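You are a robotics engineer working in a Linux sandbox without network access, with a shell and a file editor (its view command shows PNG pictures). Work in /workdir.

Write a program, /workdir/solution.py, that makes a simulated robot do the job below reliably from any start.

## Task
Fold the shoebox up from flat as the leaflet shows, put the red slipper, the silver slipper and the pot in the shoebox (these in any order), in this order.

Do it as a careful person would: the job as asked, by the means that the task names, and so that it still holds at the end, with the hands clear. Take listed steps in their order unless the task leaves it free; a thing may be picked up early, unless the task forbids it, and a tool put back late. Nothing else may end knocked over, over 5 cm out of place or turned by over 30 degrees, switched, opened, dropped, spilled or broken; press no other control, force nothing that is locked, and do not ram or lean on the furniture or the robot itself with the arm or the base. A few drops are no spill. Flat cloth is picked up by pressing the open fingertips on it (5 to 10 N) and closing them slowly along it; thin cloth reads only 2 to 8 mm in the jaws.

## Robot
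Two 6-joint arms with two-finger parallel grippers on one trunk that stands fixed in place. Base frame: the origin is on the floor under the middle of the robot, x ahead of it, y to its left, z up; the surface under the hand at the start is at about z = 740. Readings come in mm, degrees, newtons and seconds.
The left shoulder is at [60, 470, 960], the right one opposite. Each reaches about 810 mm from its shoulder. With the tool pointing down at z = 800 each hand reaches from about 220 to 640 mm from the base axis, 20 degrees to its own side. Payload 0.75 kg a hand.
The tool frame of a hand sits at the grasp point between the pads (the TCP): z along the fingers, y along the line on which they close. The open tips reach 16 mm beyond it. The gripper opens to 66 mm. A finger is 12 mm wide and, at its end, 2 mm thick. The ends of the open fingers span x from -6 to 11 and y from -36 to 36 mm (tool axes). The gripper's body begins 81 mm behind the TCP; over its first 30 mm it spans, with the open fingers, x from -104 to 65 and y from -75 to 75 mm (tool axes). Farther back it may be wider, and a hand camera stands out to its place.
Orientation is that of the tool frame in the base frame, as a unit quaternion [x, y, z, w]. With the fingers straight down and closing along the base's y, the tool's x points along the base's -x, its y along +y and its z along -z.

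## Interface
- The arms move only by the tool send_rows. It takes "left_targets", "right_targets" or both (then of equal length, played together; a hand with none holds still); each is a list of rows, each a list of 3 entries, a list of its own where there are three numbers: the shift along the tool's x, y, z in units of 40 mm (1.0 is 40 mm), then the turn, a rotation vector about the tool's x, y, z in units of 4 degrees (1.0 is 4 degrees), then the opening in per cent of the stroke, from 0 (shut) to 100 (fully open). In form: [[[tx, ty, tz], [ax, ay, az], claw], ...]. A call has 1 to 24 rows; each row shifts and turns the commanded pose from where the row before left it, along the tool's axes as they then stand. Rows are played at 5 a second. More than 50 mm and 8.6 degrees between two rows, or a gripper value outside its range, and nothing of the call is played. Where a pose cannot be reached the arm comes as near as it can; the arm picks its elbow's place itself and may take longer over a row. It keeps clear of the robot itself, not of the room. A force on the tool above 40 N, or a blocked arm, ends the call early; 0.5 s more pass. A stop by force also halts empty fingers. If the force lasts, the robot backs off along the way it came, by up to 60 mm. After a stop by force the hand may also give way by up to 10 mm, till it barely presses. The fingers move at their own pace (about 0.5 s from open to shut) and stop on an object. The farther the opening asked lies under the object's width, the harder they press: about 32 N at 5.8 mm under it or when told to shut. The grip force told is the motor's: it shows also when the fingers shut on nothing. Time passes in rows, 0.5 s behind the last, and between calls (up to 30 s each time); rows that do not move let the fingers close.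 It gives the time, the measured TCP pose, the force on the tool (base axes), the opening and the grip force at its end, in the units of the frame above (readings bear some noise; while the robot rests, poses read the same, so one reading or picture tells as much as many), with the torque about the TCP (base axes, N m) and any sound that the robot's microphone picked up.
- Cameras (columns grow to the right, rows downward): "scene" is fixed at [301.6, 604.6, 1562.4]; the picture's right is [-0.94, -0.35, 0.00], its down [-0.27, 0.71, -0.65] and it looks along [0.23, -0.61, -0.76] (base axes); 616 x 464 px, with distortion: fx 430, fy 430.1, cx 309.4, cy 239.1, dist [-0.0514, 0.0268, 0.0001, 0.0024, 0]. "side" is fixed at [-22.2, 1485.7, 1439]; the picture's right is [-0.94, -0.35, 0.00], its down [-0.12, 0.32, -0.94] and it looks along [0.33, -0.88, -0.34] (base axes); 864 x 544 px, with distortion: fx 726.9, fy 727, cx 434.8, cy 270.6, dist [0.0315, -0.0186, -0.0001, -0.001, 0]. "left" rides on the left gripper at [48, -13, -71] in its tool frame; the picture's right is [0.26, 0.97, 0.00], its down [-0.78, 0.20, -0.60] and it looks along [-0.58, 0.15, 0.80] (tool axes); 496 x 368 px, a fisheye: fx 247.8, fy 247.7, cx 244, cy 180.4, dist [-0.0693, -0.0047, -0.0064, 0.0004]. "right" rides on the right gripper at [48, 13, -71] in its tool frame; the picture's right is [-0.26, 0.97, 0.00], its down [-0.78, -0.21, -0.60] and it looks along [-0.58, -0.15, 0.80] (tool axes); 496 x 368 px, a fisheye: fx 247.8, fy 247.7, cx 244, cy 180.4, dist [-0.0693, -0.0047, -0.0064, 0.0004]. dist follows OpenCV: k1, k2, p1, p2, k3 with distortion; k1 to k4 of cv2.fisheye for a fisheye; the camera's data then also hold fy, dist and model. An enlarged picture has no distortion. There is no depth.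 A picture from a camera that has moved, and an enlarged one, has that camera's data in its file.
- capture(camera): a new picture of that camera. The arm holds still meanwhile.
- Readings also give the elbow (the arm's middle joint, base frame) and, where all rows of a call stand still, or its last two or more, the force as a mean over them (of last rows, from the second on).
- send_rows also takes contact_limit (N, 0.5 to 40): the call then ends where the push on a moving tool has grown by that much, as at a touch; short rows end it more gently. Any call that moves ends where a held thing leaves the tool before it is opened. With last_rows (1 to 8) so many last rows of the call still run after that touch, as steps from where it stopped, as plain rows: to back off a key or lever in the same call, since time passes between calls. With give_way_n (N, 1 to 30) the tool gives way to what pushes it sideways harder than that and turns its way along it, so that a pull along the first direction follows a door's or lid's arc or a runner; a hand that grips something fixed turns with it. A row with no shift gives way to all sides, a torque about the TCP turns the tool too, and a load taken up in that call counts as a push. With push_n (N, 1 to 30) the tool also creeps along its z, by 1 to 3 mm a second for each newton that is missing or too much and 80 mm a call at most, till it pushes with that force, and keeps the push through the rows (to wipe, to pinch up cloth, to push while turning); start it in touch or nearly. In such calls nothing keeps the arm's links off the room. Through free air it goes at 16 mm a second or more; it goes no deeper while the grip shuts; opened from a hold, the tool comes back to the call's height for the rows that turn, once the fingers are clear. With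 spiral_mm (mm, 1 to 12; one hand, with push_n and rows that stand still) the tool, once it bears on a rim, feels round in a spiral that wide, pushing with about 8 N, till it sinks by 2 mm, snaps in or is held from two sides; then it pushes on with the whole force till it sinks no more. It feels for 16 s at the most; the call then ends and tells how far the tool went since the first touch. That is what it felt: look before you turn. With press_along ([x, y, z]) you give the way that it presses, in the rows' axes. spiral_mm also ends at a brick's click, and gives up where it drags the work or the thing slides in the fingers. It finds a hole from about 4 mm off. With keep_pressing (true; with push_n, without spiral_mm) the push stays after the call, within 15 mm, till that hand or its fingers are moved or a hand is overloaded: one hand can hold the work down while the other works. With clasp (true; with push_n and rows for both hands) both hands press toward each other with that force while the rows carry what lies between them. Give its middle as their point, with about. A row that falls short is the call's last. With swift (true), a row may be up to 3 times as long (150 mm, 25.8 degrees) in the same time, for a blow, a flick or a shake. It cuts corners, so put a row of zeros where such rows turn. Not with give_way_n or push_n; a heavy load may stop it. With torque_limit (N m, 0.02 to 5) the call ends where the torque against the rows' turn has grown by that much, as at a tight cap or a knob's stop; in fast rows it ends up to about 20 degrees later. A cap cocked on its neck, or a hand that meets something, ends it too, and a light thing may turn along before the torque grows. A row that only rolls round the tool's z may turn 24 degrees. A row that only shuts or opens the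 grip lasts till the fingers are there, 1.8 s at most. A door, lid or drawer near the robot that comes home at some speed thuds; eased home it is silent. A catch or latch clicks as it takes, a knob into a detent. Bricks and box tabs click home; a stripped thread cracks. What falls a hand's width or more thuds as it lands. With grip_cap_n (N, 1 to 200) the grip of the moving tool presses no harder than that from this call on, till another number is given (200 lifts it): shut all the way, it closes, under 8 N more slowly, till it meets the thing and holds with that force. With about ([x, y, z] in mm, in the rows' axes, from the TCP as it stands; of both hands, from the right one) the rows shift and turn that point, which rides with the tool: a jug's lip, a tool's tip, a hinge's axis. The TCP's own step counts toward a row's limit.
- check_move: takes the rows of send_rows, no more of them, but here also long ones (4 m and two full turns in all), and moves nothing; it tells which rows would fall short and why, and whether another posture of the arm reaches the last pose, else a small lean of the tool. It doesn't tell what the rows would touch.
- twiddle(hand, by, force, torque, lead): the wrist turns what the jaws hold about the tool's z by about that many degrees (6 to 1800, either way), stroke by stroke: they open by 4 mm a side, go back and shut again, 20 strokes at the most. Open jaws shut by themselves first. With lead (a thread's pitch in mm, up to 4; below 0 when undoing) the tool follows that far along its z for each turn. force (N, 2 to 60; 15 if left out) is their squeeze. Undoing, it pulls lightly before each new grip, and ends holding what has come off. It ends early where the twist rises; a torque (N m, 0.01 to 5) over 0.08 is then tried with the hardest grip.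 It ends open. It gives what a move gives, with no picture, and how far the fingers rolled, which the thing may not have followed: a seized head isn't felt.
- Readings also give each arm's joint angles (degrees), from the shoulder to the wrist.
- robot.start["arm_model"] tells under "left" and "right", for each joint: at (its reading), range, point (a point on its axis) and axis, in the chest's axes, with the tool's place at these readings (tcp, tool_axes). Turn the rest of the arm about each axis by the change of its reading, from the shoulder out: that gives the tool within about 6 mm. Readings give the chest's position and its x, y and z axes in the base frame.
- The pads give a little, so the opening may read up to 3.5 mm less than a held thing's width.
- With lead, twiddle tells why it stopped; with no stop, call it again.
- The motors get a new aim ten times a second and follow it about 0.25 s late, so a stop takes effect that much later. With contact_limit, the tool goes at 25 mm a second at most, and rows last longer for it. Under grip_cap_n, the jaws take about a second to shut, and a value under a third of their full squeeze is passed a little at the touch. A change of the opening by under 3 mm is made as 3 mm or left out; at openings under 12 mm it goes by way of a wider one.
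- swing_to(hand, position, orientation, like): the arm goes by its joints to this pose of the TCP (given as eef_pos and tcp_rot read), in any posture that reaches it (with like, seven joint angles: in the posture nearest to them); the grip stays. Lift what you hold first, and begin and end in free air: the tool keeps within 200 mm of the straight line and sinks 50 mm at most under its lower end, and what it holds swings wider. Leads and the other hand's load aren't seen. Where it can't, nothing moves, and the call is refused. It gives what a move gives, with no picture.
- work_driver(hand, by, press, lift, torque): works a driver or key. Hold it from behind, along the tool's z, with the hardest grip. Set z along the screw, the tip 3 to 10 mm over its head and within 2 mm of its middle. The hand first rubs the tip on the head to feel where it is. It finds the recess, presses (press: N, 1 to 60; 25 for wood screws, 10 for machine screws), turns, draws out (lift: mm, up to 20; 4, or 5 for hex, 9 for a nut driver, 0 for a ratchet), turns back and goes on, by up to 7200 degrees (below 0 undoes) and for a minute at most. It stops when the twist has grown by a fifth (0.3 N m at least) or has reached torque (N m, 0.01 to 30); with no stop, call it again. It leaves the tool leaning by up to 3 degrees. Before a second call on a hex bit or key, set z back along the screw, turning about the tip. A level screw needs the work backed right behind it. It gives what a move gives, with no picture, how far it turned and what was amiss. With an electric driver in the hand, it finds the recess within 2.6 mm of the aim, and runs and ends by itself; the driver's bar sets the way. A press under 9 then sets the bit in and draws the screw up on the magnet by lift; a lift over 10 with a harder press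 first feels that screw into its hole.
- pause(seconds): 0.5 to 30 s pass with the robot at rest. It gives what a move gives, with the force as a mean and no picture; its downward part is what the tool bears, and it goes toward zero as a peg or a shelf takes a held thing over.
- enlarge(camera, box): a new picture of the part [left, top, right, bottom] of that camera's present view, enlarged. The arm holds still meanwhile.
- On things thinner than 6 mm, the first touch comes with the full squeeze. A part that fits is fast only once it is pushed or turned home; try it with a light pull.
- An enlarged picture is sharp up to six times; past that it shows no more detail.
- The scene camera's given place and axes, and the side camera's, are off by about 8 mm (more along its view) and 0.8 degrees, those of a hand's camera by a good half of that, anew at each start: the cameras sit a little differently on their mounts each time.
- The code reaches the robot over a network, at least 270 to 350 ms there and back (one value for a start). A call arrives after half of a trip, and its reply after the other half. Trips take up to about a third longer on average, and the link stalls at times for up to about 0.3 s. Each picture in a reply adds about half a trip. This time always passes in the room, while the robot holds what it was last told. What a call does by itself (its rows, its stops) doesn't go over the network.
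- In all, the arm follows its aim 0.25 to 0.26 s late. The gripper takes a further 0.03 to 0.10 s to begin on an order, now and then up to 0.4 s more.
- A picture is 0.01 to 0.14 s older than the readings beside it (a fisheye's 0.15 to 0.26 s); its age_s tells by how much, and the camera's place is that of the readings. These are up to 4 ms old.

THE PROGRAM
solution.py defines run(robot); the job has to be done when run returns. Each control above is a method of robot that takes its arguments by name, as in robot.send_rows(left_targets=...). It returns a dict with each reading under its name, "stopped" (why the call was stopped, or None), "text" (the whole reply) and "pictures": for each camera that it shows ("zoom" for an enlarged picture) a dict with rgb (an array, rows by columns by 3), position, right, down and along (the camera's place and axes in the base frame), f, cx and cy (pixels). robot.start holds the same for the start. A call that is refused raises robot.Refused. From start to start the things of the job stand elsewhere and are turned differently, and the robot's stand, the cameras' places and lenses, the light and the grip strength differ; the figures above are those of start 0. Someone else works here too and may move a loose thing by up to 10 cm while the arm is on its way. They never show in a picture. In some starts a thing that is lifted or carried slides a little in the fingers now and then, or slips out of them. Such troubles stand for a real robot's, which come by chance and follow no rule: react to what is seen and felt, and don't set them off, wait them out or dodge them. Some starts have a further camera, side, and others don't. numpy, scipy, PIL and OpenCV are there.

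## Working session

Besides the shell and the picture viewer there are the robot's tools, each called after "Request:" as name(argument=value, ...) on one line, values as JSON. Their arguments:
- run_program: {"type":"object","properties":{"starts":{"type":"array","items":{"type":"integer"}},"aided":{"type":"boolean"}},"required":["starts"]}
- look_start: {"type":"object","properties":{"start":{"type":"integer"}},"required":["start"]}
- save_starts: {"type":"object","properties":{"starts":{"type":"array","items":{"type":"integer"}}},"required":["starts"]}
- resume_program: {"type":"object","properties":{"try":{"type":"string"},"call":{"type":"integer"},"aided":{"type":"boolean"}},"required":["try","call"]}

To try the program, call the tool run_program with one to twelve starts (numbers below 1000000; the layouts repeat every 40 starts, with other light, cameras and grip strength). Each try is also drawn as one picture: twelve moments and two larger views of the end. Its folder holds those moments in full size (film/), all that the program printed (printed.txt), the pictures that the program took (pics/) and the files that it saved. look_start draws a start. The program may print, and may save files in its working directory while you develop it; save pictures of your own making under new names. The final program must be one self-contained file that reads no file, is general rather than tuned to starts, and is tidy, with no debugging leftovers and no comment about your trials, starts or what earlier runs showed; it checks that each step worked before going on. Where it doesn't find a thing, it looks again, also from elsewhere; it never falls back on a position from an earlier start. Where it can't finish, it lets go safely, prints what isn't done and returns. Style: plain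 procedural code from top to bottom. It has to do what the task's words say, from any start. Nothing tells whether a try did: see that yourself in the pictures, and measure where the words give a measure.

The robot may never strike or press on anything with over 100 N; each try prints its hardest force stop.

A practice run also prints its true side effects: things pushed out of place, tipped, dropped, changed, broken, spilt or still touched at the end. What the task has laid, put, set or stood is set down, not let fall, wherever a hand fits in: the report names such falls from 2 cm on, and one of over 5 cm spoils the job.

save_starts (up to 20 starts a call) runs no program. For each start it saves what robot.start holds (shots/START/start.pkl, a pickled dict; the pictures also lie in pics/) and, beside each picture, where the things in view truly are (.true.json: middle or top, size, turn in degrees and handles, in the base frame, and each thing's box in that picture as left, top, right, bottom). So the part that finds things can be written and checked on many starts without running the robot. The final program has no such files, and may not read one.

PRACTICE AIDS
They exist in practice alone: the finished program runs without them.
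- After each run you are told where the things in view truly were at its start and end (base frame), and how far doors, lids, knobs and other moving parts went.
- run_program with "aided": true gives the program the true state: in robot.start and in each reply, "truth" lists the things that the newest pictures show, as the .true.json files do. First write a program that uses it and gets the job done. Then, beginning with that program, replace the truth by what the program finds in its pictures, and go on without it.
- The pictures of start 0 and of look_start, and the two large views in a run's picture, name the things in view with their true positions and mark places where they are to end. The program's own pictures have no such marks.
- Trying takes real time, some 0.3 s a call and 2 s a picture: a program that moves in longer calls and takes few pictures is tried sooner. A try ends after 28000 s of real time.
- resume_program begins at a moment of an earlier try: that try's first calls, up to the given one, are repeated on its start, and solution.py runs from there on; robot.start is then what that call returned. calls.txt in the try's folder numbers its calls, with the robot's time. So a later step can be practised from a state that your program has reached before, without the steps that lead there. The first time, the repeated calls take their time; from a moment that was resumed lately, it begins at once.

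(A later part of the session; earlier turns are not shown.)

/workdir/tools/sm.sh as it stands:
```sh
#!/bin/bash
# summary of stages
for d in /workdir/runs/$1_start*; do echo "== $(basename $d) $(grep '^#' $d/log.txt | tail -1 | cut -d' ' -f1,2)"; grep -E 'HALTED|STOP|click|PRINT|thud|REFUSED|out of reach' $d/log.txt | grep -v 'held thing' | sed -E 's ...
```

Request:
run_program(starts=[2,13,24,8], aided=true)

```text
start 2: the program ran to its end; ended at 725 s after 344 calls; force stops 0; side effects: red slipper was let fall 3 cm into its place; picture: runs/043_start2/film.png
truly, at the start (base frame, mm): shoebox middle [344.0, 32.0, 741.0], turned -78.0 degrees; red slipper middle [330.0, 326.0, 758.0], turned -38.0 degrees; shoebox inside top [348.0, 33.0, 742.0], turned -78.0 degrees; silver slipper middle [346.0, -309.0, 758.0], turned 130.0 degrees; pot middle [460.0, -290.0, 759.0], turned -90.0 degrees; shoebox right front ear middle [272.0, -124.0, 741.0], turned to 0.0 degrees (shut 90.0, open 0.0); shoebox right wall top middle [379.0, -129.0, 741.0], turned to 0.0 degrees (shut 90.0, open 0.0); shoebox right outer wall middle [372.0, -99.0, 741.0], turned to 0.0 degrees (shut 90.0, open 0.0); shoebox right inner wall middle [385.0, -159.0, 741.0], turned to 0.0 degrees (shut 90.0, open 0.0); shoebox right back ear middle [474.0, -81.0, 741.0], turned to 0.0 degrees (shut 90.0, open 0.0); shoebox front wall middle [242.0, 10.0, 741.0], turned to 0.0 degrees (shut 90.0, open 0.0); shoebox left front ear middle [214.0, 145.0, 741.0], turned to 0.0 degrees (shut 90.0, open 0.0); shoebox left outer wall middle [316.0, 164.0, 741.0], turned to 0.0 degrees (shut 90.0, open 0.0); shoebox back wall middle [446.0, 54.0, 741.0], turned to 0.0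 degrees (shut 90.0, open 0.0); shoebox left wall top middle [309.0, 194.0, 741.0], turned to 0.0 degrees (shut 90.0, open 0.0); shoebox left inner wall middle [303.0, 224.0, 741.0], turned to 0.0 degrees (shut 90.0, open 0.0)
truly, at the end (base frame, mm): shoebox middle [340.0, 40.0, 741.0], turned -75.0 degrees; red slipper middle [385.0, 109.0, 760.0], turned 13.0 degrees; shoebox inside top [344.0, 42.0, 742.0], turned -75.0 degrees; silver slipper middle [348.0, -365.0, 758.0], turned 129.0 degrees; pot middle [460.0, -290.0, 759.0], turned -90.0 degrees; shoebox left inner wall middle [289.0, 229.0, 741.0], turned to -0.0 degrees (shut 90.0, open 0.0); shoebox left wall top middle [297.0, 200.0, 741.0], turned to 0.0 degrees (shut 90.0, open 0.0); shoebox left back ear middle [403.0, 200.0, 741.0], turned to 0.0 degrees (shut 90.0, open 0.0); shoebox left outer wall middle [305.0, 170.0, 741.0], turned to 0.0 degrees (shut 90.0, open 0.0); shoebox right inner wall middle [391.0, -148.0, 741.0], turned to -0.0 degrees (shut 90.0, open 0.0); shoebox right front ear middle [276.0, -119.0, 741.0], turned to 0.0 degrees (shut 90.0, open 0.0); shoebox right wall top middle [383.0, -119.0, 741.0], turned to -0.0 degrees (shut 90.0, open 0.0); shoebox left front ear middle [204.0, 147.0, 741.0], turned to 0.0 degrees (shut 90.0, open 0.0); shoebox right outer wall middle [375.0, -89.0, 741.0], turned to 0.0 degrees (shut 90.0, open 0.0); shoebox back wall middle [441.0, 68.0, 741.0], turned to 0.1 degrees (shut 90.0, open 0.0); shoebox right back ear middle [475.0, -66.0, 741.0], turned to 0.4 degrees (shut 90.0, open 0.0)
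truly, parts that move: shoebox right front ear turns from 90 (shut) to 0 (open) degrees: 0 at the start, 0 to 0 on the way, 0 at the end; shoebox right wall top turns from 90 (shut) to 0 (open) degrees: 0 at the start, 0 to 0 on the way, -0 at the end; shoebox right outer wall turns from 90 (shut) to 0 (open) degrees: 0 at the start, 0 to 0 on the way, 0 at the end; shoebox right inner wall turns from 90 (shut) to 0 (open) degrees: 0 at the start, 0 to 0 on the way, -0 at the end; shoebox right back ear turns from 90 (shut) to 0 (open) degrees: 0 at the start, 0 to 0.4 on the way, 0.4 at the end; shoebox front wall turns from 90 (shut) to 0 (open) degrees: 0 at the start, 0 to 0 on the way, 0 at the end; shoebox left front ear turns from 90 (shut) to 0 (open) degrees: 0 at the start, 0 to 0 on the way, 0 at the end; shoebox left outer wall turns from 90 (shut) to 0 (open) degrees: 0 at the start, 0 to 0 on the way, 0 at the end
Not done: folding the shoebox, putting the red slipper in it, putting the silver slipper in it, putting the pot in it (the back wall does not stay folded).

start 13: the program ran to its end; ended at 792 s after 440 calls; force stops 1, the hardest at 40 N; side effects: none; picture: runs/043_start13/film.png
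truly, at the start (base frame, mm): shoebox middle [333.0, -46.0, 741.0], turned -56.0 degrees; red slipper middle [356.0, 263.0, 758.0], turned 53.0 degrees; shoebox inside top [336.0, -44.0, 742.0], turned -56.0 degrees; silver slipper middle [329.0, -360.0, 758.0], turned 19.0 degrees; pot middle [484.0, -341.0, 759.0], turned -74.0 degrees; shoebox back wall middle [420.0, 12.0, 741.0], turned to 0.0 degrees (shut 90.0, open 0.0); shoebox left back ear middle [341.0, 126.0, 741.0], turned to 0.0 degrees (shut 90.0, open 0.0); shoebox left outer wall middle [258.0, 65.0, 741.0], turned to 0.0 degrees (shut 90.0, open 0.0); shoebox left wall top middle [240.0, 91.0, 741.0], turned to 0.0 degrees (shut 90.0, open 0.0); shoebox left inner wall middle [223.0, 116.0, 741.0], turned to 0.0 degrees (shut 90.0, open 0.0); shoebox front wall middle [246.0, -105.0, 741.0], turned to 0.0 degrees (shut 90.0, open 0.0); shoebox left front ear middle [170.0, 10.0, 741.0], turned to 0.0 degrees (shut 90.0, open 0.0); shoebox right back ear middle [496.0, -103.0, 741.0], turned to 0.0 degrees (shut 90.0, open 0.0); shoebox right inner wall middle [443.0, -208.0, 741.0], turned to 0.0 degrees (shut 90.0, open 0.0); shoebox right front ear middle [325.0, -218.0, 741.0], turned to 0.0 degrees (shut 90.0, open 0.0); shoebox right outer wall middle [408.0, -158.0, 741.0], turned to 0.0 degrees (shut 90.0, open 0.0)
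truly, at the end (base frame, mm): shoebox middle [364.0, 1.0, 741.0], turned -83.0 degrees; red slipper middle [356.0, 53.0, 760.0], turned 98.0 degrees; shoebox inside top [368.0, 2.0, 742.0], turned -83.0 degrees; silver slipper middle [241.0, -372.0, 758.0], turned 9.0 degrees; pot middle [484.0, -341.0, 759.0], turned -74.0 degrees; shoebox right wall top middle [377.0, -102.0, 798.0], turned to 87.7 degrees (shut 90.0, open 0.0); shoebox left wall top middle [351.0, 104.0, 798.0], turned to 88.4 degrees (shut 90.0, open 0.0); shoebox right front ear middle [335.0, -107.0, 768.0], turned to 89.6 degrees (shut 90.0, open 0.0); shoebox right outer wall middle [377.0, -104.0, 770.0], turned to 89.5 degrees (shut 90.0, open 0.0); shoebox left outer wall middle [351.0, 107.0, 770.0], turned to 89.5 degrees (shut 90.0, open 0.0); shoebox right inner wall middle [376.0, -99.0, 770.0], turned to 91.6 degrees (shut 90.0, open 0.0); shoebox left inner wall middle [351.0, 102.0, 770.0], turned to 90.9 degrees (shut 90.0, open 0.0); shoebox left back ear middle [393.0, 109.0, 768.0], turned to 89.6 degrees (shut 90.0, open 0.0); shoebox right back ear middle [418.0, -96.0, 768.0], turned to 89.6 degrees (shut 90.0, open 0.0); shoebox front wall middle [288.0, -8.0, 770.0], turned to 89.3 degrees (shut 90.0, open 0.0); shoebox back wall middle [440.0, 11.0, 770.0], turned to 89.3 degrees (shut 90.0, open 0.0)
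truly, parts that move: shoebox back wall turns from 90 (shut) to 0 (open) degrees: 0 at the start, 0 to 161.4 on the way, 89.3 at the end; shoebox left back ear turns from 90 (shut) to 0 (open) degrees: 0 at the start, -66.5 to 104.7 on the way, 89.6 at the end; shoebox left outer wall turns from 90 (shut) to 0 (open) degrees: 0 at the start, -0.1 to 90.4 on the way, 89.5 at the end; shoebox left wall top turns from 90 (shut) to 0 (open) degrees: 0 at the start, 0 to 103 on the way, 88.4 at the end; shoebox left inner wall turns from 90 (shut) to 0 (open) degrees: 0 at the start, -0.1 to 105.8 on the way, 90.9 at the end; shoebox front wall turns from 90 (shut) to 0 (open) degrees: 0 at the start, 0 to 161.9 on the way, 89.3 at the end; shoebox left front ear turns from 90 (shut) to 0 (open) degrees: 0 at the start, -71.4 to 138.6 on the way, 89.6 at the end; shoebox right back ear turns from 90 (shut) to 0 (open) degrees: 0 at the start, -66.5 to 106.9 on the way, 89.6 at the end
Not done: putting the silver slipper in it, putting the pot in it (out of reach).

start 24: the program ran to its end; ended at 691 s after 373 calls; force stops 0; side effects: none; picture: runs/043_start24/film.png
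truly, at the start (base frame, mm): shoebox middle [475.0, -89.0, 741.0], turned -89.0 degrees; red slipper middle [352.0, 223.0, 758.0], turned 113.0 degrees; shoebox inside top [479.0, -89.0, 742.0], turned -89.0 degrees; silver slipper middle [405.0, -381.0, 758.0], turned 101.0 degrees; pot middle [562.0, -386.0, 759.0], turned -104.0 degrees; shoebox left front ear middle [369.0, 46.0, 741.0], turned to 0.0 degrees (shut 90.0, open 0.0); shoebox front wall middle [371.0, -92.0, 741.0], turned to 0.0 degrees (shut 90.0, open 0.0); shoebox left outer wall middle [472.0, 45.0, 741.0], turned to 0.0 degrees (shut 90.0, open 0.0); shoebox left wall top middle [472.0, 76.0, 741.0], turned to 0.0 degrees (shut 90.0, open 0.0); shoebox left inner wall middle [471.0, 106.0, 741.0], turned to 0.0 degrees (shut 90.0, open 0.0); shoebox right inner wall middle [479.0, -285.0, 741.0], turned to 0.0 degrees (shut 90.0, open 0.0); shoebox right front ear middle [375.0, -229.0, 741.0], turned to 0.0 degrees (shut 90.0, open 0.0); shoebox right wall top middle [478.0, -255.0, 741.0], turned to 0.0 degrees (shut 90.0, open 0.0); shoebox right outer wall middle [478.0, -224.0, 741.0], turned to 0.0 degrees (shut 90.0, open 0.0); shoebox right back ear middle [581.0, -225.0, 741.0], turned to 0.0 degrees (shut 90.0, open 0.0); shoebox left back ear middle [575.0, 50.0, 741.0], turned to 0.0 degrees (shut 90.0, open 0.0)
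truly, at the end (base frame, mm): shoebox middle [378.0, 3.0, 741.0], turned -87.0 degrees; red slipper middle [375.0, 52.0, 760.0], turned 92.0 degrees; shoebox inside top [382.0, 3.0, 742.0], turned -87.0 degrees; silver slipper middle [376.0, -24.0, 760.0], turned 91.0 degrees; pot middle [379.0, -76.0, 761.0], turned -112.0 degrees; shoebox left wall top middle [373.0, 106.0, 798.0], turned to 88.2 degrees (shut 90.0, open 0.0); shoebox right wall top middle [383.0, -101.0, 798.0], turned to 87.6 degrees (shut 90.0, open 0.0); shoebox left outer wall middle [372.0, 109.0, 770.0], turned to 89.5 degrees (shut 90.0, open 0.0); shoebox right front ear middle [341.0, -103.0, 768.0], turned to 89.6 degrees (shut 90.0, open 0.0); shoebox left front ear middle [331.0, 104.0, 768.0], turned to 89.6 degrees (shut 90.0, open 0.0); shoebox left inner wall middle [373.0, 104.0, 770.0], turned to 91.0 degrees (shut 90.0, open 0.0); shoebox right outer wall middle [383.0, -103.0, 770.0], turned to 89.5 degrees (shut 90.0, open 0.0); shoebox right inner wall middle [382.0, -98.0, 770.0], turned to 91.6 degrees (shut 90.0, open 0.0); shoebox left back ear middle [414.0, 108.0, 768.0], turned to 89.6 degrees (shut 90.0, open 0.0); shoebox right back ear middle [425.0, -99.0, 768.0], turned to 89.6 degrees (shut 90.0, open 0.0); shoebox front wall middle [301.0, -1.0, 770.0], turned to 89.3 degrees (shut 90.0, open 0.0)
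truly, parts that move: shoebox left front ear turns from 90 (shut) to 0 (open) degrees: 0 at the start, -66.6 to 96.9 on the way, 89.6 at the end; shoebox front wall turns from 90 (shut) to 0 (open) degrees: 0 at the start, 0 to 160.5 on the way, 89.3 at the end; shoebox left outer wall turns from 90 (shut) to 0 (open) degrees: 0 at the start, -0.1 to 90.4 on the way, 89.5 at the end; shoebox left wall top turns from 90 (shut) to 0 (open) degrees: 0 at the start, 0 to 103.7 on the way, 88.2 at the end; shoebox left inner wall turns from 90 (shut) to 0 (open) degrees: 0 at the start, -0.1 to 101.4 on the way, 91 at the end; shoebox right inner wall turns from 90 (shut) to 0 (open) degrees: 0 at the start, 0 to 106.4 on the way, 91.6 at the end; shoebox right front ear turns from 90 (shut) to 0 (open) degrees: 0 at the start, -66.6 to 131.9 on the way, 89.6 at the end; shoebox right wall top turns from 90 (shut) to 0 (open) degrees: 0 at the start, 0 to 103.4 on the way, 87.6 at the end

start 8: the program ran to its end; ended at 770 s after 401 calls; force stops 1, the hardest at 40 N; side effects: none; picture: runs/043_start8/film.png
truly, at the start (base frame, mm): shoebox middle [434.0, -37.0, 741.0], turned -63.0 degrees; red slipper middle [361.0, 325.0, 758.0], turned 12.0 degrees; shoebox inside top [438.0, -35.0, 742.0], turned -63.0 degrees; silver slipper middle [445.0, -330.0, 758.0], turned -157.0 degrees; pot middle [583.0, -286.0, 759.0], turned -98.0 degrees; shoebox left wall top middle [360.0, 111.0, 741.0], turned to 0.0 degrees (shut 90.0, open 0.0); shoebox left inner wall middle [346.0, 138.0, 741.0], turned to 0.0 degrees (shut 90.0, open 0.0); shoebox left outer wall middle [374.0, 83.0, 741.0], turned to 0.0 degrees (shut 90.0, open 0.0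); shoebox left front ear middle [280.0, 40.0, 741.0], turned to 0.0 degrees (shut 90.0, open 0.0); shoebox left back ear middle [464.0, 132.0, 741.0], turned to 0.0 degrees (shut 90.0, open 0.0); shoebox right front ear middle [404.0, -206.0, 741.0], turned to 0.0 degrees (shut 90.0, open 0.0); shoebox front wall middle [341.0, -84.0, 741.0], turned to 0.0 degrees (shut 90.0, open 0.0); shoebox right wall top middle [509.0, -185.0, 741.0], turned to 0.0 degrees (shut 90.0, open 0.0); shoebox right outer wall middle [495.0, -157.0, 741.0], turned to 0.0 degrees (shut 90.0, open 0.0); shoebox right inner wall middle [522.0, -212.0, 741.0], turned to 0.0 degrees (shut 90.0, open 0.0); shoebox back wall middle [528.0, 10.0, 741.0], turned to 0.0 degrees (shut 90.0, open 0.0)
truly, at the end (base frame, mm): shoebox middle [373.0, 3.0, 741.0], turned -85.0 degrees; red slipper middle [368.0, 54.0, 760.0], turned 96.0 degrees; shoebox inside top [377.0, 4.0, 742.0], turned -85.0 degrees; silver slipper middle [370.0, -18.0, 760.0], turned -83.0 degrees; pot middle [379.0, -74.0, 761.0], turned -108.0 degrees; shoebox left wall top middle [364.0, 107.0, 798.0], turned to 88.5 degrees (shut 90.0, open 0.0); shoebox right wall top middle [382.0, -100.0, 798.0], turned to 89.2 degrees (shut 90.0, open 0.0); shoebox right front ear middle [340.0, -104.0, 768.0], turned to 89.6 degrees (shut 90.0, open 0.0); shoebox left outer wall middle [363.0, 109.0, 770.0], turned to 89.5 degrees (shut 90.0, open 0.0); shoebox right outer wall middle [382.0, -102.0, 770.0], turned to 89.5 degrees (shut 90.0, open 0.0); shoebox left front ear middle [322.0, 103.0, 768.0], turned to 89.6 degrees (shut 90.0, open 0.0); shoebox left inner wall middle [364.0, 104.0, 770.0], turned to 90.8 degrees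 (shut 90.0, open 0.0); shoebox right inner wall middle [381.0, -97.0, 770.0], turned to 90.0 degrees (shut 90.0, open 0.0); shoebox left back ear middle [405.0, 110.0, 768.0], turned to 89.6 degrees (shut 90.0, open 0.0); shoebox right back ear middle [424.0, -96.0, 768.0], turned to 89.6 degrees (shut 90.0, open 0.0); shoebox front wall middle [297.0, -3.0, 770.0], turned to 89.3 degrees (shut 90.0, open 0.0)
truly, parts that move: shoebox left wall top turns from 90 (shut) to 0 (open) degrees: 0 at the start, 0 to 101.7 on the way, 88.5 at the end; shoebox left inner wall turns from 90 (shut) to 0 (open) degrees: 0 at the start, -0.2 to 100.9 on the way, 90.8 at the end; shoebox left outer wall turns from 90 (shut) to 0 (open) degrees: 0 at the start, -0.1 to 90.4 on the way, 89.5 at the end; shoebox left front ear turns from 90 (shut) to 0 (open) degrees: 0 at the start, -70.6 to 141.5 on the way, 89.6 at the end; shoebox left back ear turns from 90 (shut) to 0 (open) degrees: 0 at the start, -71.5 to 102.9 on the way, 89.6 at the end; shoebox right front ear turns from 90 (shut) to 0 (open) degrees: 0 at the start, -70.6 to 132.2 on the way, 89.6 at the end; shoebox front wall turns from 90 (shut) to 0 (open) degrees: 0 at the start, 0 to 161.8 on the way, 89.3 at the end; shoebox right wall top turns from 90 (shut) to 0 (open) degrees: 0 at the start, 0 to 100.5 on the way, 89.2 at the end
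```

```bash
cd /workdir; tools/sm.sh 043
```

```text
== 043_start13 #440 792s
#143 242s raise_panel:887 L[-67 18 23] F[ 2 -2 2] o57.8/0 [372_-53_-16.9] FW=23 STOP row 17 (right hand): the force on the tool passed its limit at 40 N (the readings are
< do_step @143 HALTED row 17 (right hand): the force on the tool passed its limit at 40 N (the readings are fro [372 -53 -16.9] FW=23 BW=88 LBE=-35 RBE=-35 RWT=1
#283 522s roll_end:942 R[-4 1 -1] F[ 1 12 17] o8.9/4 [363_-5_6.6] FW=87 BW=87 RWT=88 RIW=92 click, click
< put_in @359 HALTED the silver slipper is not in the jaws [364 1 7.1] FW=89 BW=89 LFE=90 LBE=90 RFE=90 RBE=90 LOW=90 LWT=88 LIW=91 ROW=90 RWT=88 RIW=92
#369 681s carry:1153 R[-2 -1 4] F[2 1 4] o65.9/0 right hand out of reach, approached as far as the arm can: row 8 (row 8: the arm would meet the robot's body; short by 5.
< put_in @371 HALTED out of reach [364 1 7.1] FW=89 BW=89 LFE=90 LBE=90 RFE=90 RBE=90 LOW=90 LWT=88 LIW=91 ROW=90 RWT=88 RIW=92
#380 698s carry:1153 R[-1 -0 4] F[ 2 -1 3] o65.9/0 right hand out of reach, approached as far as the arm can: row 8 (row 8: the arm would meet the robot's body; short by 
< put_in @382 HALTED out of reach [364 1 7.1] FW=89 BW=89 LFE=90 LBE=90 RFE=90 RBE=90 LOW=90 LWT=88 LIW=91 ROW=90 RWT=88 RIW=92
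#391 715s carry:1153 R[-1 -1 5] F[ 2 -1 3] o65.9/0 right hand out of reach, approached as far as the arm can: row 8 (row 8: the arm would meet the robot's body; short by 
< put_in @393 HALTED out of reach [364 1 7.1] FW=89 BW=89 LFE=90 LBE=90 RFE=90 RBE=90 LOW=90 LWT=88 LIW=91 ROW=90 RWT=88 RIW=92
#402 732s carry:1153 R[-0 0 4] F[2 1 4] o65.9/0 right hand out of reach, approached as far as the arm can: row 8 (row 8: the arm would meet the robot's body; short by 5.0
< put_in @404 HALTED out of reach [364 1 7.1] FW=89 BW=89 LFE=90 LBE=90 RFE=90 RBE=90 LOW=90 LWT=88 LIW=91 ROW=90 RWT=88 RIW=92
#413 749s carry:1153 R[-1 0 3] F[ 1 -1 3] o65.9/0 right hand out of reach, approached as far as the arm can: row 8 (row 8: the arm would meet the robot's body; short by 3
< put_in @415 HALTED out of reach [364 1 7.1] FW=89 BW=89 LFE=90 LBE=90 RFE=90 RBE=90 LOW=90 LWT=88 LIW=91 ROW=90 RWT=88 RIW=92
#424 766s carry:1153 R[-2 1 5] F[ 2 -0 2] o65.9/0 right hand out of reach, approached as far as the arm can: row 8 (row 8: the arm would meet the robot's body; short by 5
< put_in @426 HALTED out of reach [364 1 7.1] FW=89 BW=89 LFE=90 LBE=90 RFE=90 RBE=90 LOW=90 LWT=88 LIW=91 ROW=90 RWT=88 RIW=92
#435 783s carry:1153 R[-1 0 5] F[ 3 -1 3] o65.9/0 right hand out of reach, approached as far as the arm can: row 8 (row 8: the arm would meet the robot's body; short by 6
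< put_in @437 HALTED out of reach [364 1 7.1] FW=89 BW=89 LFE=90 LBE=90 RFE=90 RBE=90 LOW=90 LWT=88 LIW=91 ROW=90 RWT=88 RIW=92
PRINT Not done: putting the silver slipper in it, putting the pot in it (out of reach).
< put_in @437 HALTED out of reach [364 1 7.1] FW=89 BW=89 LFE=90 LBE=90 RFE=90 RBE=90 LOW=90 LWT=88 LIW=91 ROW=90 RWT=88 RIW=92
== 043_start2 #344 725s
< do_step @135 HALTED the back wall does not stay folded [344 32 12.0] 
< do_step @183 HALTED the back wall does not stay folded [343 32 12.0] 
< do_step @236 HALTED the back wall does not stay folded [344 33 11.9] 
< do_step @289 HALTED the back wall does not stay folded [341 37 13.9] 
< do_step @339 HALTED the back wall does not stay folded [339 40 15.1] 
PRINT Not done: folding the shoebox, putting the red slipper in it, putting the silver slipper in it, putting the pot in it (the back wall does not stay folded).
< do_step @339 HALTED the back wall does not stay folded [339 40 15.1] 
== 043_start24 #373 691s
< set_aside @60 HALTED the red slipper is no longer where it was [475 -89 1.1] 
#276 504s press_on:838 R[-1 1 1] F[ 4 3 27] o3.1/0 FW=87 BW=87 RWT=88 RIW=92 click, click
#311 582s roll_end:942 L[-4 1 -2] F[-5 -1 14] o9.2/4 [377_-8_2.0] FW=89 LWT=88 LIW=92 click, click
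 [380. -7.2 2.1] [378 3 2.9] FW=89 BW=89 LFE=90 LBE=90 RFE=90 RBE=90 LOW=90 LWT=88 LIW=91 ROW=90 RWT=88 RIW=92
== 043_start8 #401 770s
#157 279s raise_panel:887 L[-66 19 22] F[ 1 -2 2] o58.0/1 [402_-43_-16.6] FW=39 STOP row 17 (right hand): the force on the tool passed its limit at 40 N (the readings are
< do_step @157 HALTED row 17 (right hand): the force on the tool passed its limit at 40 N (the readings are fro [402 -43 -16.6] FW=39 BW=88 LBE=-35 RBE=-35 LWT=1
#304 580s press_on:838 R[ 0 -0 1] F[ 5 6 26] o3.6/0 RWT=89 RIW=90 click, click
#339 659s roll_end:942 L[-3 0 -2] F[ 4 -11 13] o8.8/5 [374_-7_5.2] FW=89 LWT=89 LIW=92 click, click
 [374.4 -9.3 5.1] [373 3 5.1] FW=89 BW=89 LFE=90 LBE=90 RFE=90 RBE=90 LOW=90 LWT=88 LIW=91 ROW=90 RWT=89 RIW=90
```

```bash
cd /workdir; wc -l src/*.py dev/*.py tools/*; ls runs | tail -20; cat src/a_base.py
```

```text
    362 src/a_base.py
    364 src/b_see.py
     31 src/c_look.py
    203 src/d_fold.py
    129 src/e_plan.py
    130 src/f_pack.py
     76 src/g_run.py
     21 dev/aid.py
    120 dev/fold.py
     33 dev/kin.py
     87 dev/lib0.py
    115 dev/lib1.py
    114 dev/lib2.py
    115 dev/lib3.py
     57 dev/vis0.py
     73 dev/wrap.py
      0 tools/__pycache__
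     28 tools/calfit.py
     32 tools/cam.py
     33 tools/clear.py
     29 tools/dyn.py
     19 tools/geom.py
      2 tools/last.sh
      3 tools/lg.sh
     16 tools/mont.py
     26 tools/ov.py
     13 tools/plot.py
      3 tools/sm.sh
   2234 total
036_start2
036_start24
036_start39
036_start8
037_start10
037_start12
037_start2
037_start33
038_start13
038_start2
038_start24
038_start39
039_start39
040_start39
041_start39
042_start39
043_start13
043_start2
043_start24
043_start8
"""Fold the shoebox as the leaflet shows, then put the two slippers and the pot in it.

Lengths are in mm, forces in N, joint angles in radians and all other angles in degrees.
The box frame has u across the box (away from the robot), v along it (to the left) and z up from the table.
"""
import re
from contextlib import suppress
from types import SimpleNamespace

import cv2
import numpy as np
from scipy.ndimage import distance_transform_edt, map_coordinates
from scipy.optimize import least_squares
from scipy.spatial.transform import Rotation

HANDS = ('left', 'right')
SIDE = {'left': 1, 'right': -1}
OTHER = {'left': 'right', 'right': 'left'}
U, V, W = np.eye(3)
TABLE = 740.0
TIP = 16.0
OPEN = 66.0
NO_FORCE = np.zeros(3)

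S = SimpleNamespace()


class Stuck(Exception):
    """The job cannot go on."""


class Halted(Exception):
    """A move has ended early."""


# ---------------------------------------------------------------- geometry

def sin(degrees):
    return np.sin(np.radians(degrees))


def cos(degrees):
    return np.cos(np.radians(degrees))


def about_y(a):
    return np.array([[np.cos(a), 0, np.sin(a)], [0, 1, 0], [-np.sin(a), 0, np.cos(a)]])


def about_z(a):
    return np.array([[np.cos(a), -np.sin(a), 0], [np.sin(a), np.cos(a), 0], [0, 0, 1]])


def heading(degrees):
    return np.array([cos(degrees), sin(degrees), 0])


def frame(rotation, position):
    T = np.eye(4)
    T[:3, :3], T[:3, 3] = rotation, position
    return T


def nudge(x):
    """The frame for a shift x[:3] and a rotation vector x[3:] in degrees."""
    return frame(Rotation.from_rotvec(np.radians(x[3:])).as_matrix(), x[:3])


def on_table(place):
    """The frame of a place (x, y, turn) on the table."""
    return frame(about_z(np.radians(place[2])), [place[0], place[1], TABLE])


def apply(T, points):
    return np.asarray(points, float) @ T[:3, :3].T + T[:3, 3]


def shifted(T, shift):
    return frame(T[:3, :3], T[:3, 3] + shift)


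def tool_pose(point, along, across, offset=0.0):
    """The tool pose with the fingers along `along`, closing along `across`, and `point` level with
    the fingertips, `offset` from their middle."""
    z = along / np.linalg.norm(along)
    y = across - z * (across @ z)
    y = y / np.linalg.norm(y)
    return frame(np.column_stack([np.cross(y, z), y, z]), np.asarray(point, float) - y * offset - z * TIP)


def step_count(A, B, mm, degrees):
    turn = np.degrees(Rotation.from_matrix(B[:3, :3] @ A[:3, :3].T).magnitude())
    return max(1, int(np.ceil(max(np.linalg.norm(B[:3, 3] - A[:3, 3]) / mm, turn / degrees) - 1e-6)))


def between(A, B, share):
    turn = Rotation.from_matrix(B[:3, :3] @ A[:3, :3].T).as_rotvec()
    return frame(Rotation.from_rotvec(turn * share).as_matrix() @ A[:3, :3], A[:3, 3] + (B[:3, 3] - A[:3, 3]) * share)


# ---------------------------------------------------------------- the arms

SHOULDER = {hand: np.array([60, 470 * SIDE[hand], 960.0]) for hand in HANDS}
UPPER_ARM, FOREARM, WRIST_TO_TCP, ELBOW_OFFSET = 305.85, 300.0, 199.8, np.radians(11.23)
JOINT_LOW = np.radians([-170, -100, 6, -170, -100, -168])
JOINT_HIGH = np.radians([170, 67, 172, 170, 120, 168])
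REACH = 578.0
# The platform that carries the arms: its front edge and its top, with a margin.
PLATFORM_X, PLATFORM_Z = 178.0, 865.0
# Outer points of a hand in its tool frame: the rail, the camera and the housing opposite the camera.
HAND_HULL = np.array([[0, 75, -81], [0, -75, -81], [66, 25, -65], [66, -25, -65], [-104, 22, -81], [-104, -22, -81],
                      [0, 38, TIP], [0, -38, TIP], [0, 0, -WRIST_TO_TCP]])
# Joint stiffness (N m per radian), and how far a joint rests off its aim (degrees), at no load and per N m of it.
STIFFNESS = np.array([210, 330, 300, 85, 85, 15.0])
SAG, SAG_PER_LOAD = np.array([0, 0, 0, 0, -0.1, -0.1]), np.array([0, -0.19, -0.09, -0.69, -0.64, 0])
DRAG, DRAG_PER_LOAD = np.array([0.16, 0.63, 0.39, 0.16, 0.2, 0.24]), np.array([0, 0.07, 0, 0.2, 0.19, 0])


def chain(hand, q):
    """The tool pose at the joint angles q, a point on each joint's axis, and the axes."""
    s, shoulder = SIDE[hand], SHOULDER[hand]
    base = about_z(-s * q[0])
    elbow = shoulder + base @ about_y(q[1] + ELBOW_OFFSET) @ W * UPPER_ARM
    forearm = base @ about_y(q[1] + q[2])
    wrist = elbow + forearm @ W * FOREARM
    rolled = forearm @ about_z(-s * q[3])
    tool = rolled @ about_y(q[4]) @ about_z(-s * q[5])
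    points = np.array([shoulder, shoulder, elbow, wrist, wrist, wrist])
    axes = np.array([-s * W, base @ V, base @ V, -s * forearm @ W, rolled @ V, -s * tool @ W])
    return frame(tool, wrist + tool @ W * WRIST_TO_TCP), points, axes


def wrist_reach(hand, T):
    return T[..., :3, 3] - T[..., :3, 2] * WRIST_TO_TCP - SHOULDER[hand]


def joints_for(hand, T):
    """The joint angles for one tool pose or an array of them."""
    s = SIDE[hand]
    x, y, z = np.moveaxis(wrist_reach(hand, T), -1, 0)
    azimuth, out = np.arctan2(y, x), np.hypot(x, y)
    bend = np.arccos(np.clip((out ** 2 + z ** 2 - UPPER_ARM ** 2 - FOREARM ** 2) / (2 * UPPER_ARM * FOREARM), -1, 1))
    raised = np.arctan2(out, z) - np.arctan2(FOREARM * np.sin(bend), UPPER_ARM + FOREARM * np.cos(bend))
    pitch = raised + bend
    ca, sa, cp, sp = np.cos(azimuth), np.sin(azimuth), np.cos(pitch), np.sin(pitch)
    forearm = np.moveaxis(np.array([[ca * cp, sa * cp, -sp], [-sa, ca, 0 * ca], [ca * sp, sa * sp, cp]]), (0, 1), (-2, -1))
    M = forearm @ T[..., :3, :3]
    return np.stack([-s * azimuth, raised - ELBOW_OFFSET, bend + ELBOW_OFFSET, -s * np.arctan2(M[..., 1, 2], M[..., 0, 2]),
                     np.arccos(np.clip(M[..., 2, 2], -1, 1)), -s * np.arctan2(M[..., 2, 1], -M[..., 2, 0])], -1)


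def slack(hand, T):
    """By how much (about mm) the arm can hold these poses within its reach and joints, clear of its platform."""
    q = joints_for(hand, T)
    hull = T[..., :3, :3] @ HAND_HULL.T + T[..., :3, 3:]
    return np.min([REACH - np.linalg.norm(wrist_reach(hand, T), axis=-1),
                   2 * np.degrees(np.minimum(q - JOINT_LOW, JOINT_HIGH - q).min(-1)),
                   2 * (np.degrees(q[..., 4]) - 8),
                   np.maximum(hull[..., 0, :] - PLATFORM_X, hull[..., 2, :] - PLATFORM_Z).min(-1)], axis=0)


def command_for(hand, q, sense, force=NO_FORCE):
    """The pose to command so that the soft joints rest at q and the fingertips push with `force`.
    `sense` (-1 to 1) is the way that each joint last moved, against its friction."""
    T, points, axes = chain(hand, q)

    def torques(at, push):
        return (axes * np.cross(at - points, push)).sum(1) / 1000

    weight = torques(apply(T, [-8, 0, 80 - WRIST_TO_TCP]), -8.83 * W)
    weight[:3] += torques((points[2] + points[3]) / 2, -6.87 * W)[:3]
    weight[:2] += torques((points[1] + points[2]) / 2, -7.85 * W)[:2]
    lag = SAG + SAG_PER_LOAD * weight + sense * (DRAG + DRAG_PER_LOAD * abs(weight))
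    return chain(hand, q + np.radians(lag) + torques(apply(T, W * TIP), force) / STIFFNESS)[0]


def true_pose(hand, q, errors=None):
    """Where the tool truly is at the readings q. The errors are six joint offsets, six of the arm's
    base and six of the camera's mount."""
    errors = S.arm[hand].errors if errors is None else errors
    return base_error(errors) @ chain(hand, q + np.radians(errors[:6]))[0]


def base_error(errors):
    middle = on_table([400, 0, 0])
    return middle @ nudge(errors[6:12]) @ np.linalg.inv(middle)


def readings_for(hand, T):
    errors = S.arm[hand].errors
    return joints_for(hand, np.linalg.inv(base_error(errors)) @ T) - np.radians(errors[:6])


def read_pose(hand):
    return frame(Rotation.from_quat(S.reply[hand + '_tcp_rot']).as_matrix(), S.reply[hand + '_eef_pos'])


def here(hand):
    return true_pose(hand, joints_for(hand, read_pose(hand)))


def opening(hand):
    return S.reply[hand + '_opening']


# ---------------------------------------------------------------- moving

def way(pose=None, jaws=None, force=None):
    """A waypoint. What is left out stays as it was."""
    return pose, jaws, force


def take_stock(hand):
    """Go on from where the hand is, pushing on nothing."""
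    arm = S.arm[hand]
    arm.q, arm.sense, arm.force = joints_for(hand, read_pose(hand)), np.zeros(6), NO_FORCE
    arm.goal = true_pose(hand, arm.q)
    arm.aim = arm.command = command_for(hand, arm.q, 0)


def plan_commands(hand, waypoints, mm, degrees):
    """The commanded poses and openings that lead the true tool through the waypoints."""
    arm, commands = S.arm[hand], []
    for pose, jaws, force in waypoints:
        pose = arm.goal if pose is None else pose
        jaws = arm.jaws if jaws is None else jaws
        force = arm.force if force is None else force
        if min(jaws, arm.jaws) < 12:
            arm.jaws = jaws
        count = max(step_count(arm.goal, pose, mm, degrees), int(np.linalg.norm(force - arm.force) / 6))
        for share in np.arange(1, count + 1) / count:
            q = readings_for(hand, between(arm.goal, pose, share))
            arm.sense, arm.q = np.clip(arm.sense + np.degrees(q - arm.q) / 0.06, -1, 1), q
            commands.append((command_for(hand, q, arm.sense, arm.force + (force - arm.force) * share),
                             arm.jaws + (jaws - arm.jaws) * share))
        arm.goal, arm.jaws, arm.force = pose, jaws, force
    return commands


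def rows_for(commands):
    """Rows for each hand from its present command on, of equal number, and the command after each row."""
    rows, after = {hand: [] for hand in commands}, {hand: [S.arm[hand].command] for hand in commands}
    for k in range(max(map(len, commands.values()))):
        ends = {hand: c[min(k, len(c) - 1)] for hand, c in commands.items()}
        count = max(step_count(after[hand][-1], end[0], 45, 8) for hand, end in ends.items())
        for hand, (pose, jaws) in ends.items():
            start = after[hand][-1]
            for share in np.arange(1, count + 1) / count:
                after[hand].append(between(start, pose, share))
                step = np.linalg.inv(after[hand][-2]) @ after[hand][-1]
                turn = np.degrees(Rotation.from_matrix(step[:3, :3]).as_rotvec())
                rows[hand].append([(step[:3, 3] / 40).tolist(), (turn / 4).tolist(), float(np.clip(jaws / OPEN * 100, 0, 100))])
    return rows, after


def note(reply):
    """Keep a reply, and tell why its move ended early. A stop takes the push off both arms."""
    S.reply = reply
    S.heard += reply.get('heard') or ''
    if reply['stopped']:
        for hand in HANDS:
            S.arm[hand].command = command_for(hand, joints_for(hand, read_pose(hand)), 0)
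    return reply['stopped'] or ('out of reach' if 'out of reach' in reply['text'] else None)


def play(commands, persist, **options):
    """Send the commands. With `persist`, go on when something springs out of the jaws."""
    for hand in HANDS:
        arm = S.arm[hand]
        if hand not in commands and arm.force.any() and not np.allclose(arm.command, arm.aim):
            rows = rows_for({hand: [(arm.aim, arm.jaws)]})[0][hand]
            arm.command = arm.aim
            if note(S.robot.send_rows(**{hand + '_targets': rows})):
                arm.aim = arm.command
    rows, after = rows_for(commands)
    for first in range(0, len(next(iter(rows.values()))), 24):
        for hand in rows:
            S.arm[hand].command = after[hand][min(first + 24, len(rows[hand]))]
        stop = note(S.robot.send_rows(**{hand + '_targets': r[first:first + 24] for hand, r in rows.items()}, **options))
        if stop and persist and 'held thing' in stop:
            done = first + int(re.search(r'row (\d+)', stop).group(1))
            rest = {hand: [(pose, row[2] / 100 * OPEN) for pose, row in zip(after[hand][done:], rows[hand][done - 1:])]
                    for hand in rows}
            return play(rest, persist - 1, **options)
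        if stop:
            for hand in rows:
                take_stock(hand)
            raise Halted(stop)


def move_both(paths, mm=15, degrees=7, wait=0, persist=6, **options):
    """Lead the hands through their waypoints, by at most `mm` and `degrees` a row."""
    commands = {}
    for hand, waypoints in paths.items():
        commands[hand] = plan_commands(hand, waypoints, mm, degrees)
        commands[hand] += commands[hand][-1:] * wait
        S.arm[hand].aim = commands[hand][-1][0]
    play(commands, persist, **options)


def move(hand, *waypoints, **options):
    move_both({hand: waypoints}, **options)


def swing(hand, T):
    """Go to T through free air by the joints. False if the robot finds no way."""
    arm = S.arm[hand]
    q = readings_for(hand, T)
    sense = np.clip(np.degrees(q - arm.q) / 0.5, -1, 1)
    command = command_for(hand, q, sense)
    try:
        reply = S.robot.swing_to(hand=hand, position=command[:3, 3].tolist(), like=np.insert(np.degrees(q), 2, 0).tolist(),
                                 orientation=Rotation.from_matrix(command[:3, :3]).as_quat().tolist())
    except S.robot.Refused:
        return False
    arm.q, arm.sense, arm.goal, arm.force, arm.command, arm.aim = q, sense, T, NO_FORCE, command, command
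    if note(reply):
        take_stock(hand)
        return False
    return True


def lifted(T, height):
    """T, raised if need be so that its fingertips are `height` over the table."""
    return shifted(T, W * max(0, TABLE + TIP + height - T[2, 3]))


def rise(hand, height=110):
    """Stop pushing and lift the fingertips to this height."""
    arm = S.arm[hand]
    for _ in range(3):
        if arm.goal[2, 3] < TABLE + TIP + height - 1 or arm.force.any():
            with suppress(Halted):
                move(hand, way(force=NO_FORCE), way(lifted(arm.goal, 20)), way(lifted(arm.goal, height)), mm=22)


def let_go(hand, jaws=30):
    """Open the jaws where they are, and rise."""
    with suppress(Halted):
        move(hand, way(jaws=max(jaws, opening(hand)), force=NO_FORCE), wait=2, grip_cap_n=200)
    rise(hand)


def rest_pose(hand):
    return tool_pose([330, 380 * SIDE[hand], TABLE + 220], -W, V)


def travel(hand, T, jaws=None, height=110):
    """Rise, and swing to a pose over T."""
    rise(hand, height)
    if jaws is not None and abs(jaws - S.arm[hand].jaws) > 1:
        move(hand, way(jaws=jaws), grip_cap_n=200)
    if not (swing(hand, lifted(T, height)) or swing(hand, rest_pose(hand)) and swing(hand, lifted(T, height))):
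        raise Halted(f'the {hand} arm cannot get to its place')


def park(hand):
    if not np.allclose(S.arm[hand].goal, rest_pose(hand)):
        with suppress(Halted):
            travel(hand, rest_pose(hand))

wc: tools/__pycache__: Is a directory
```

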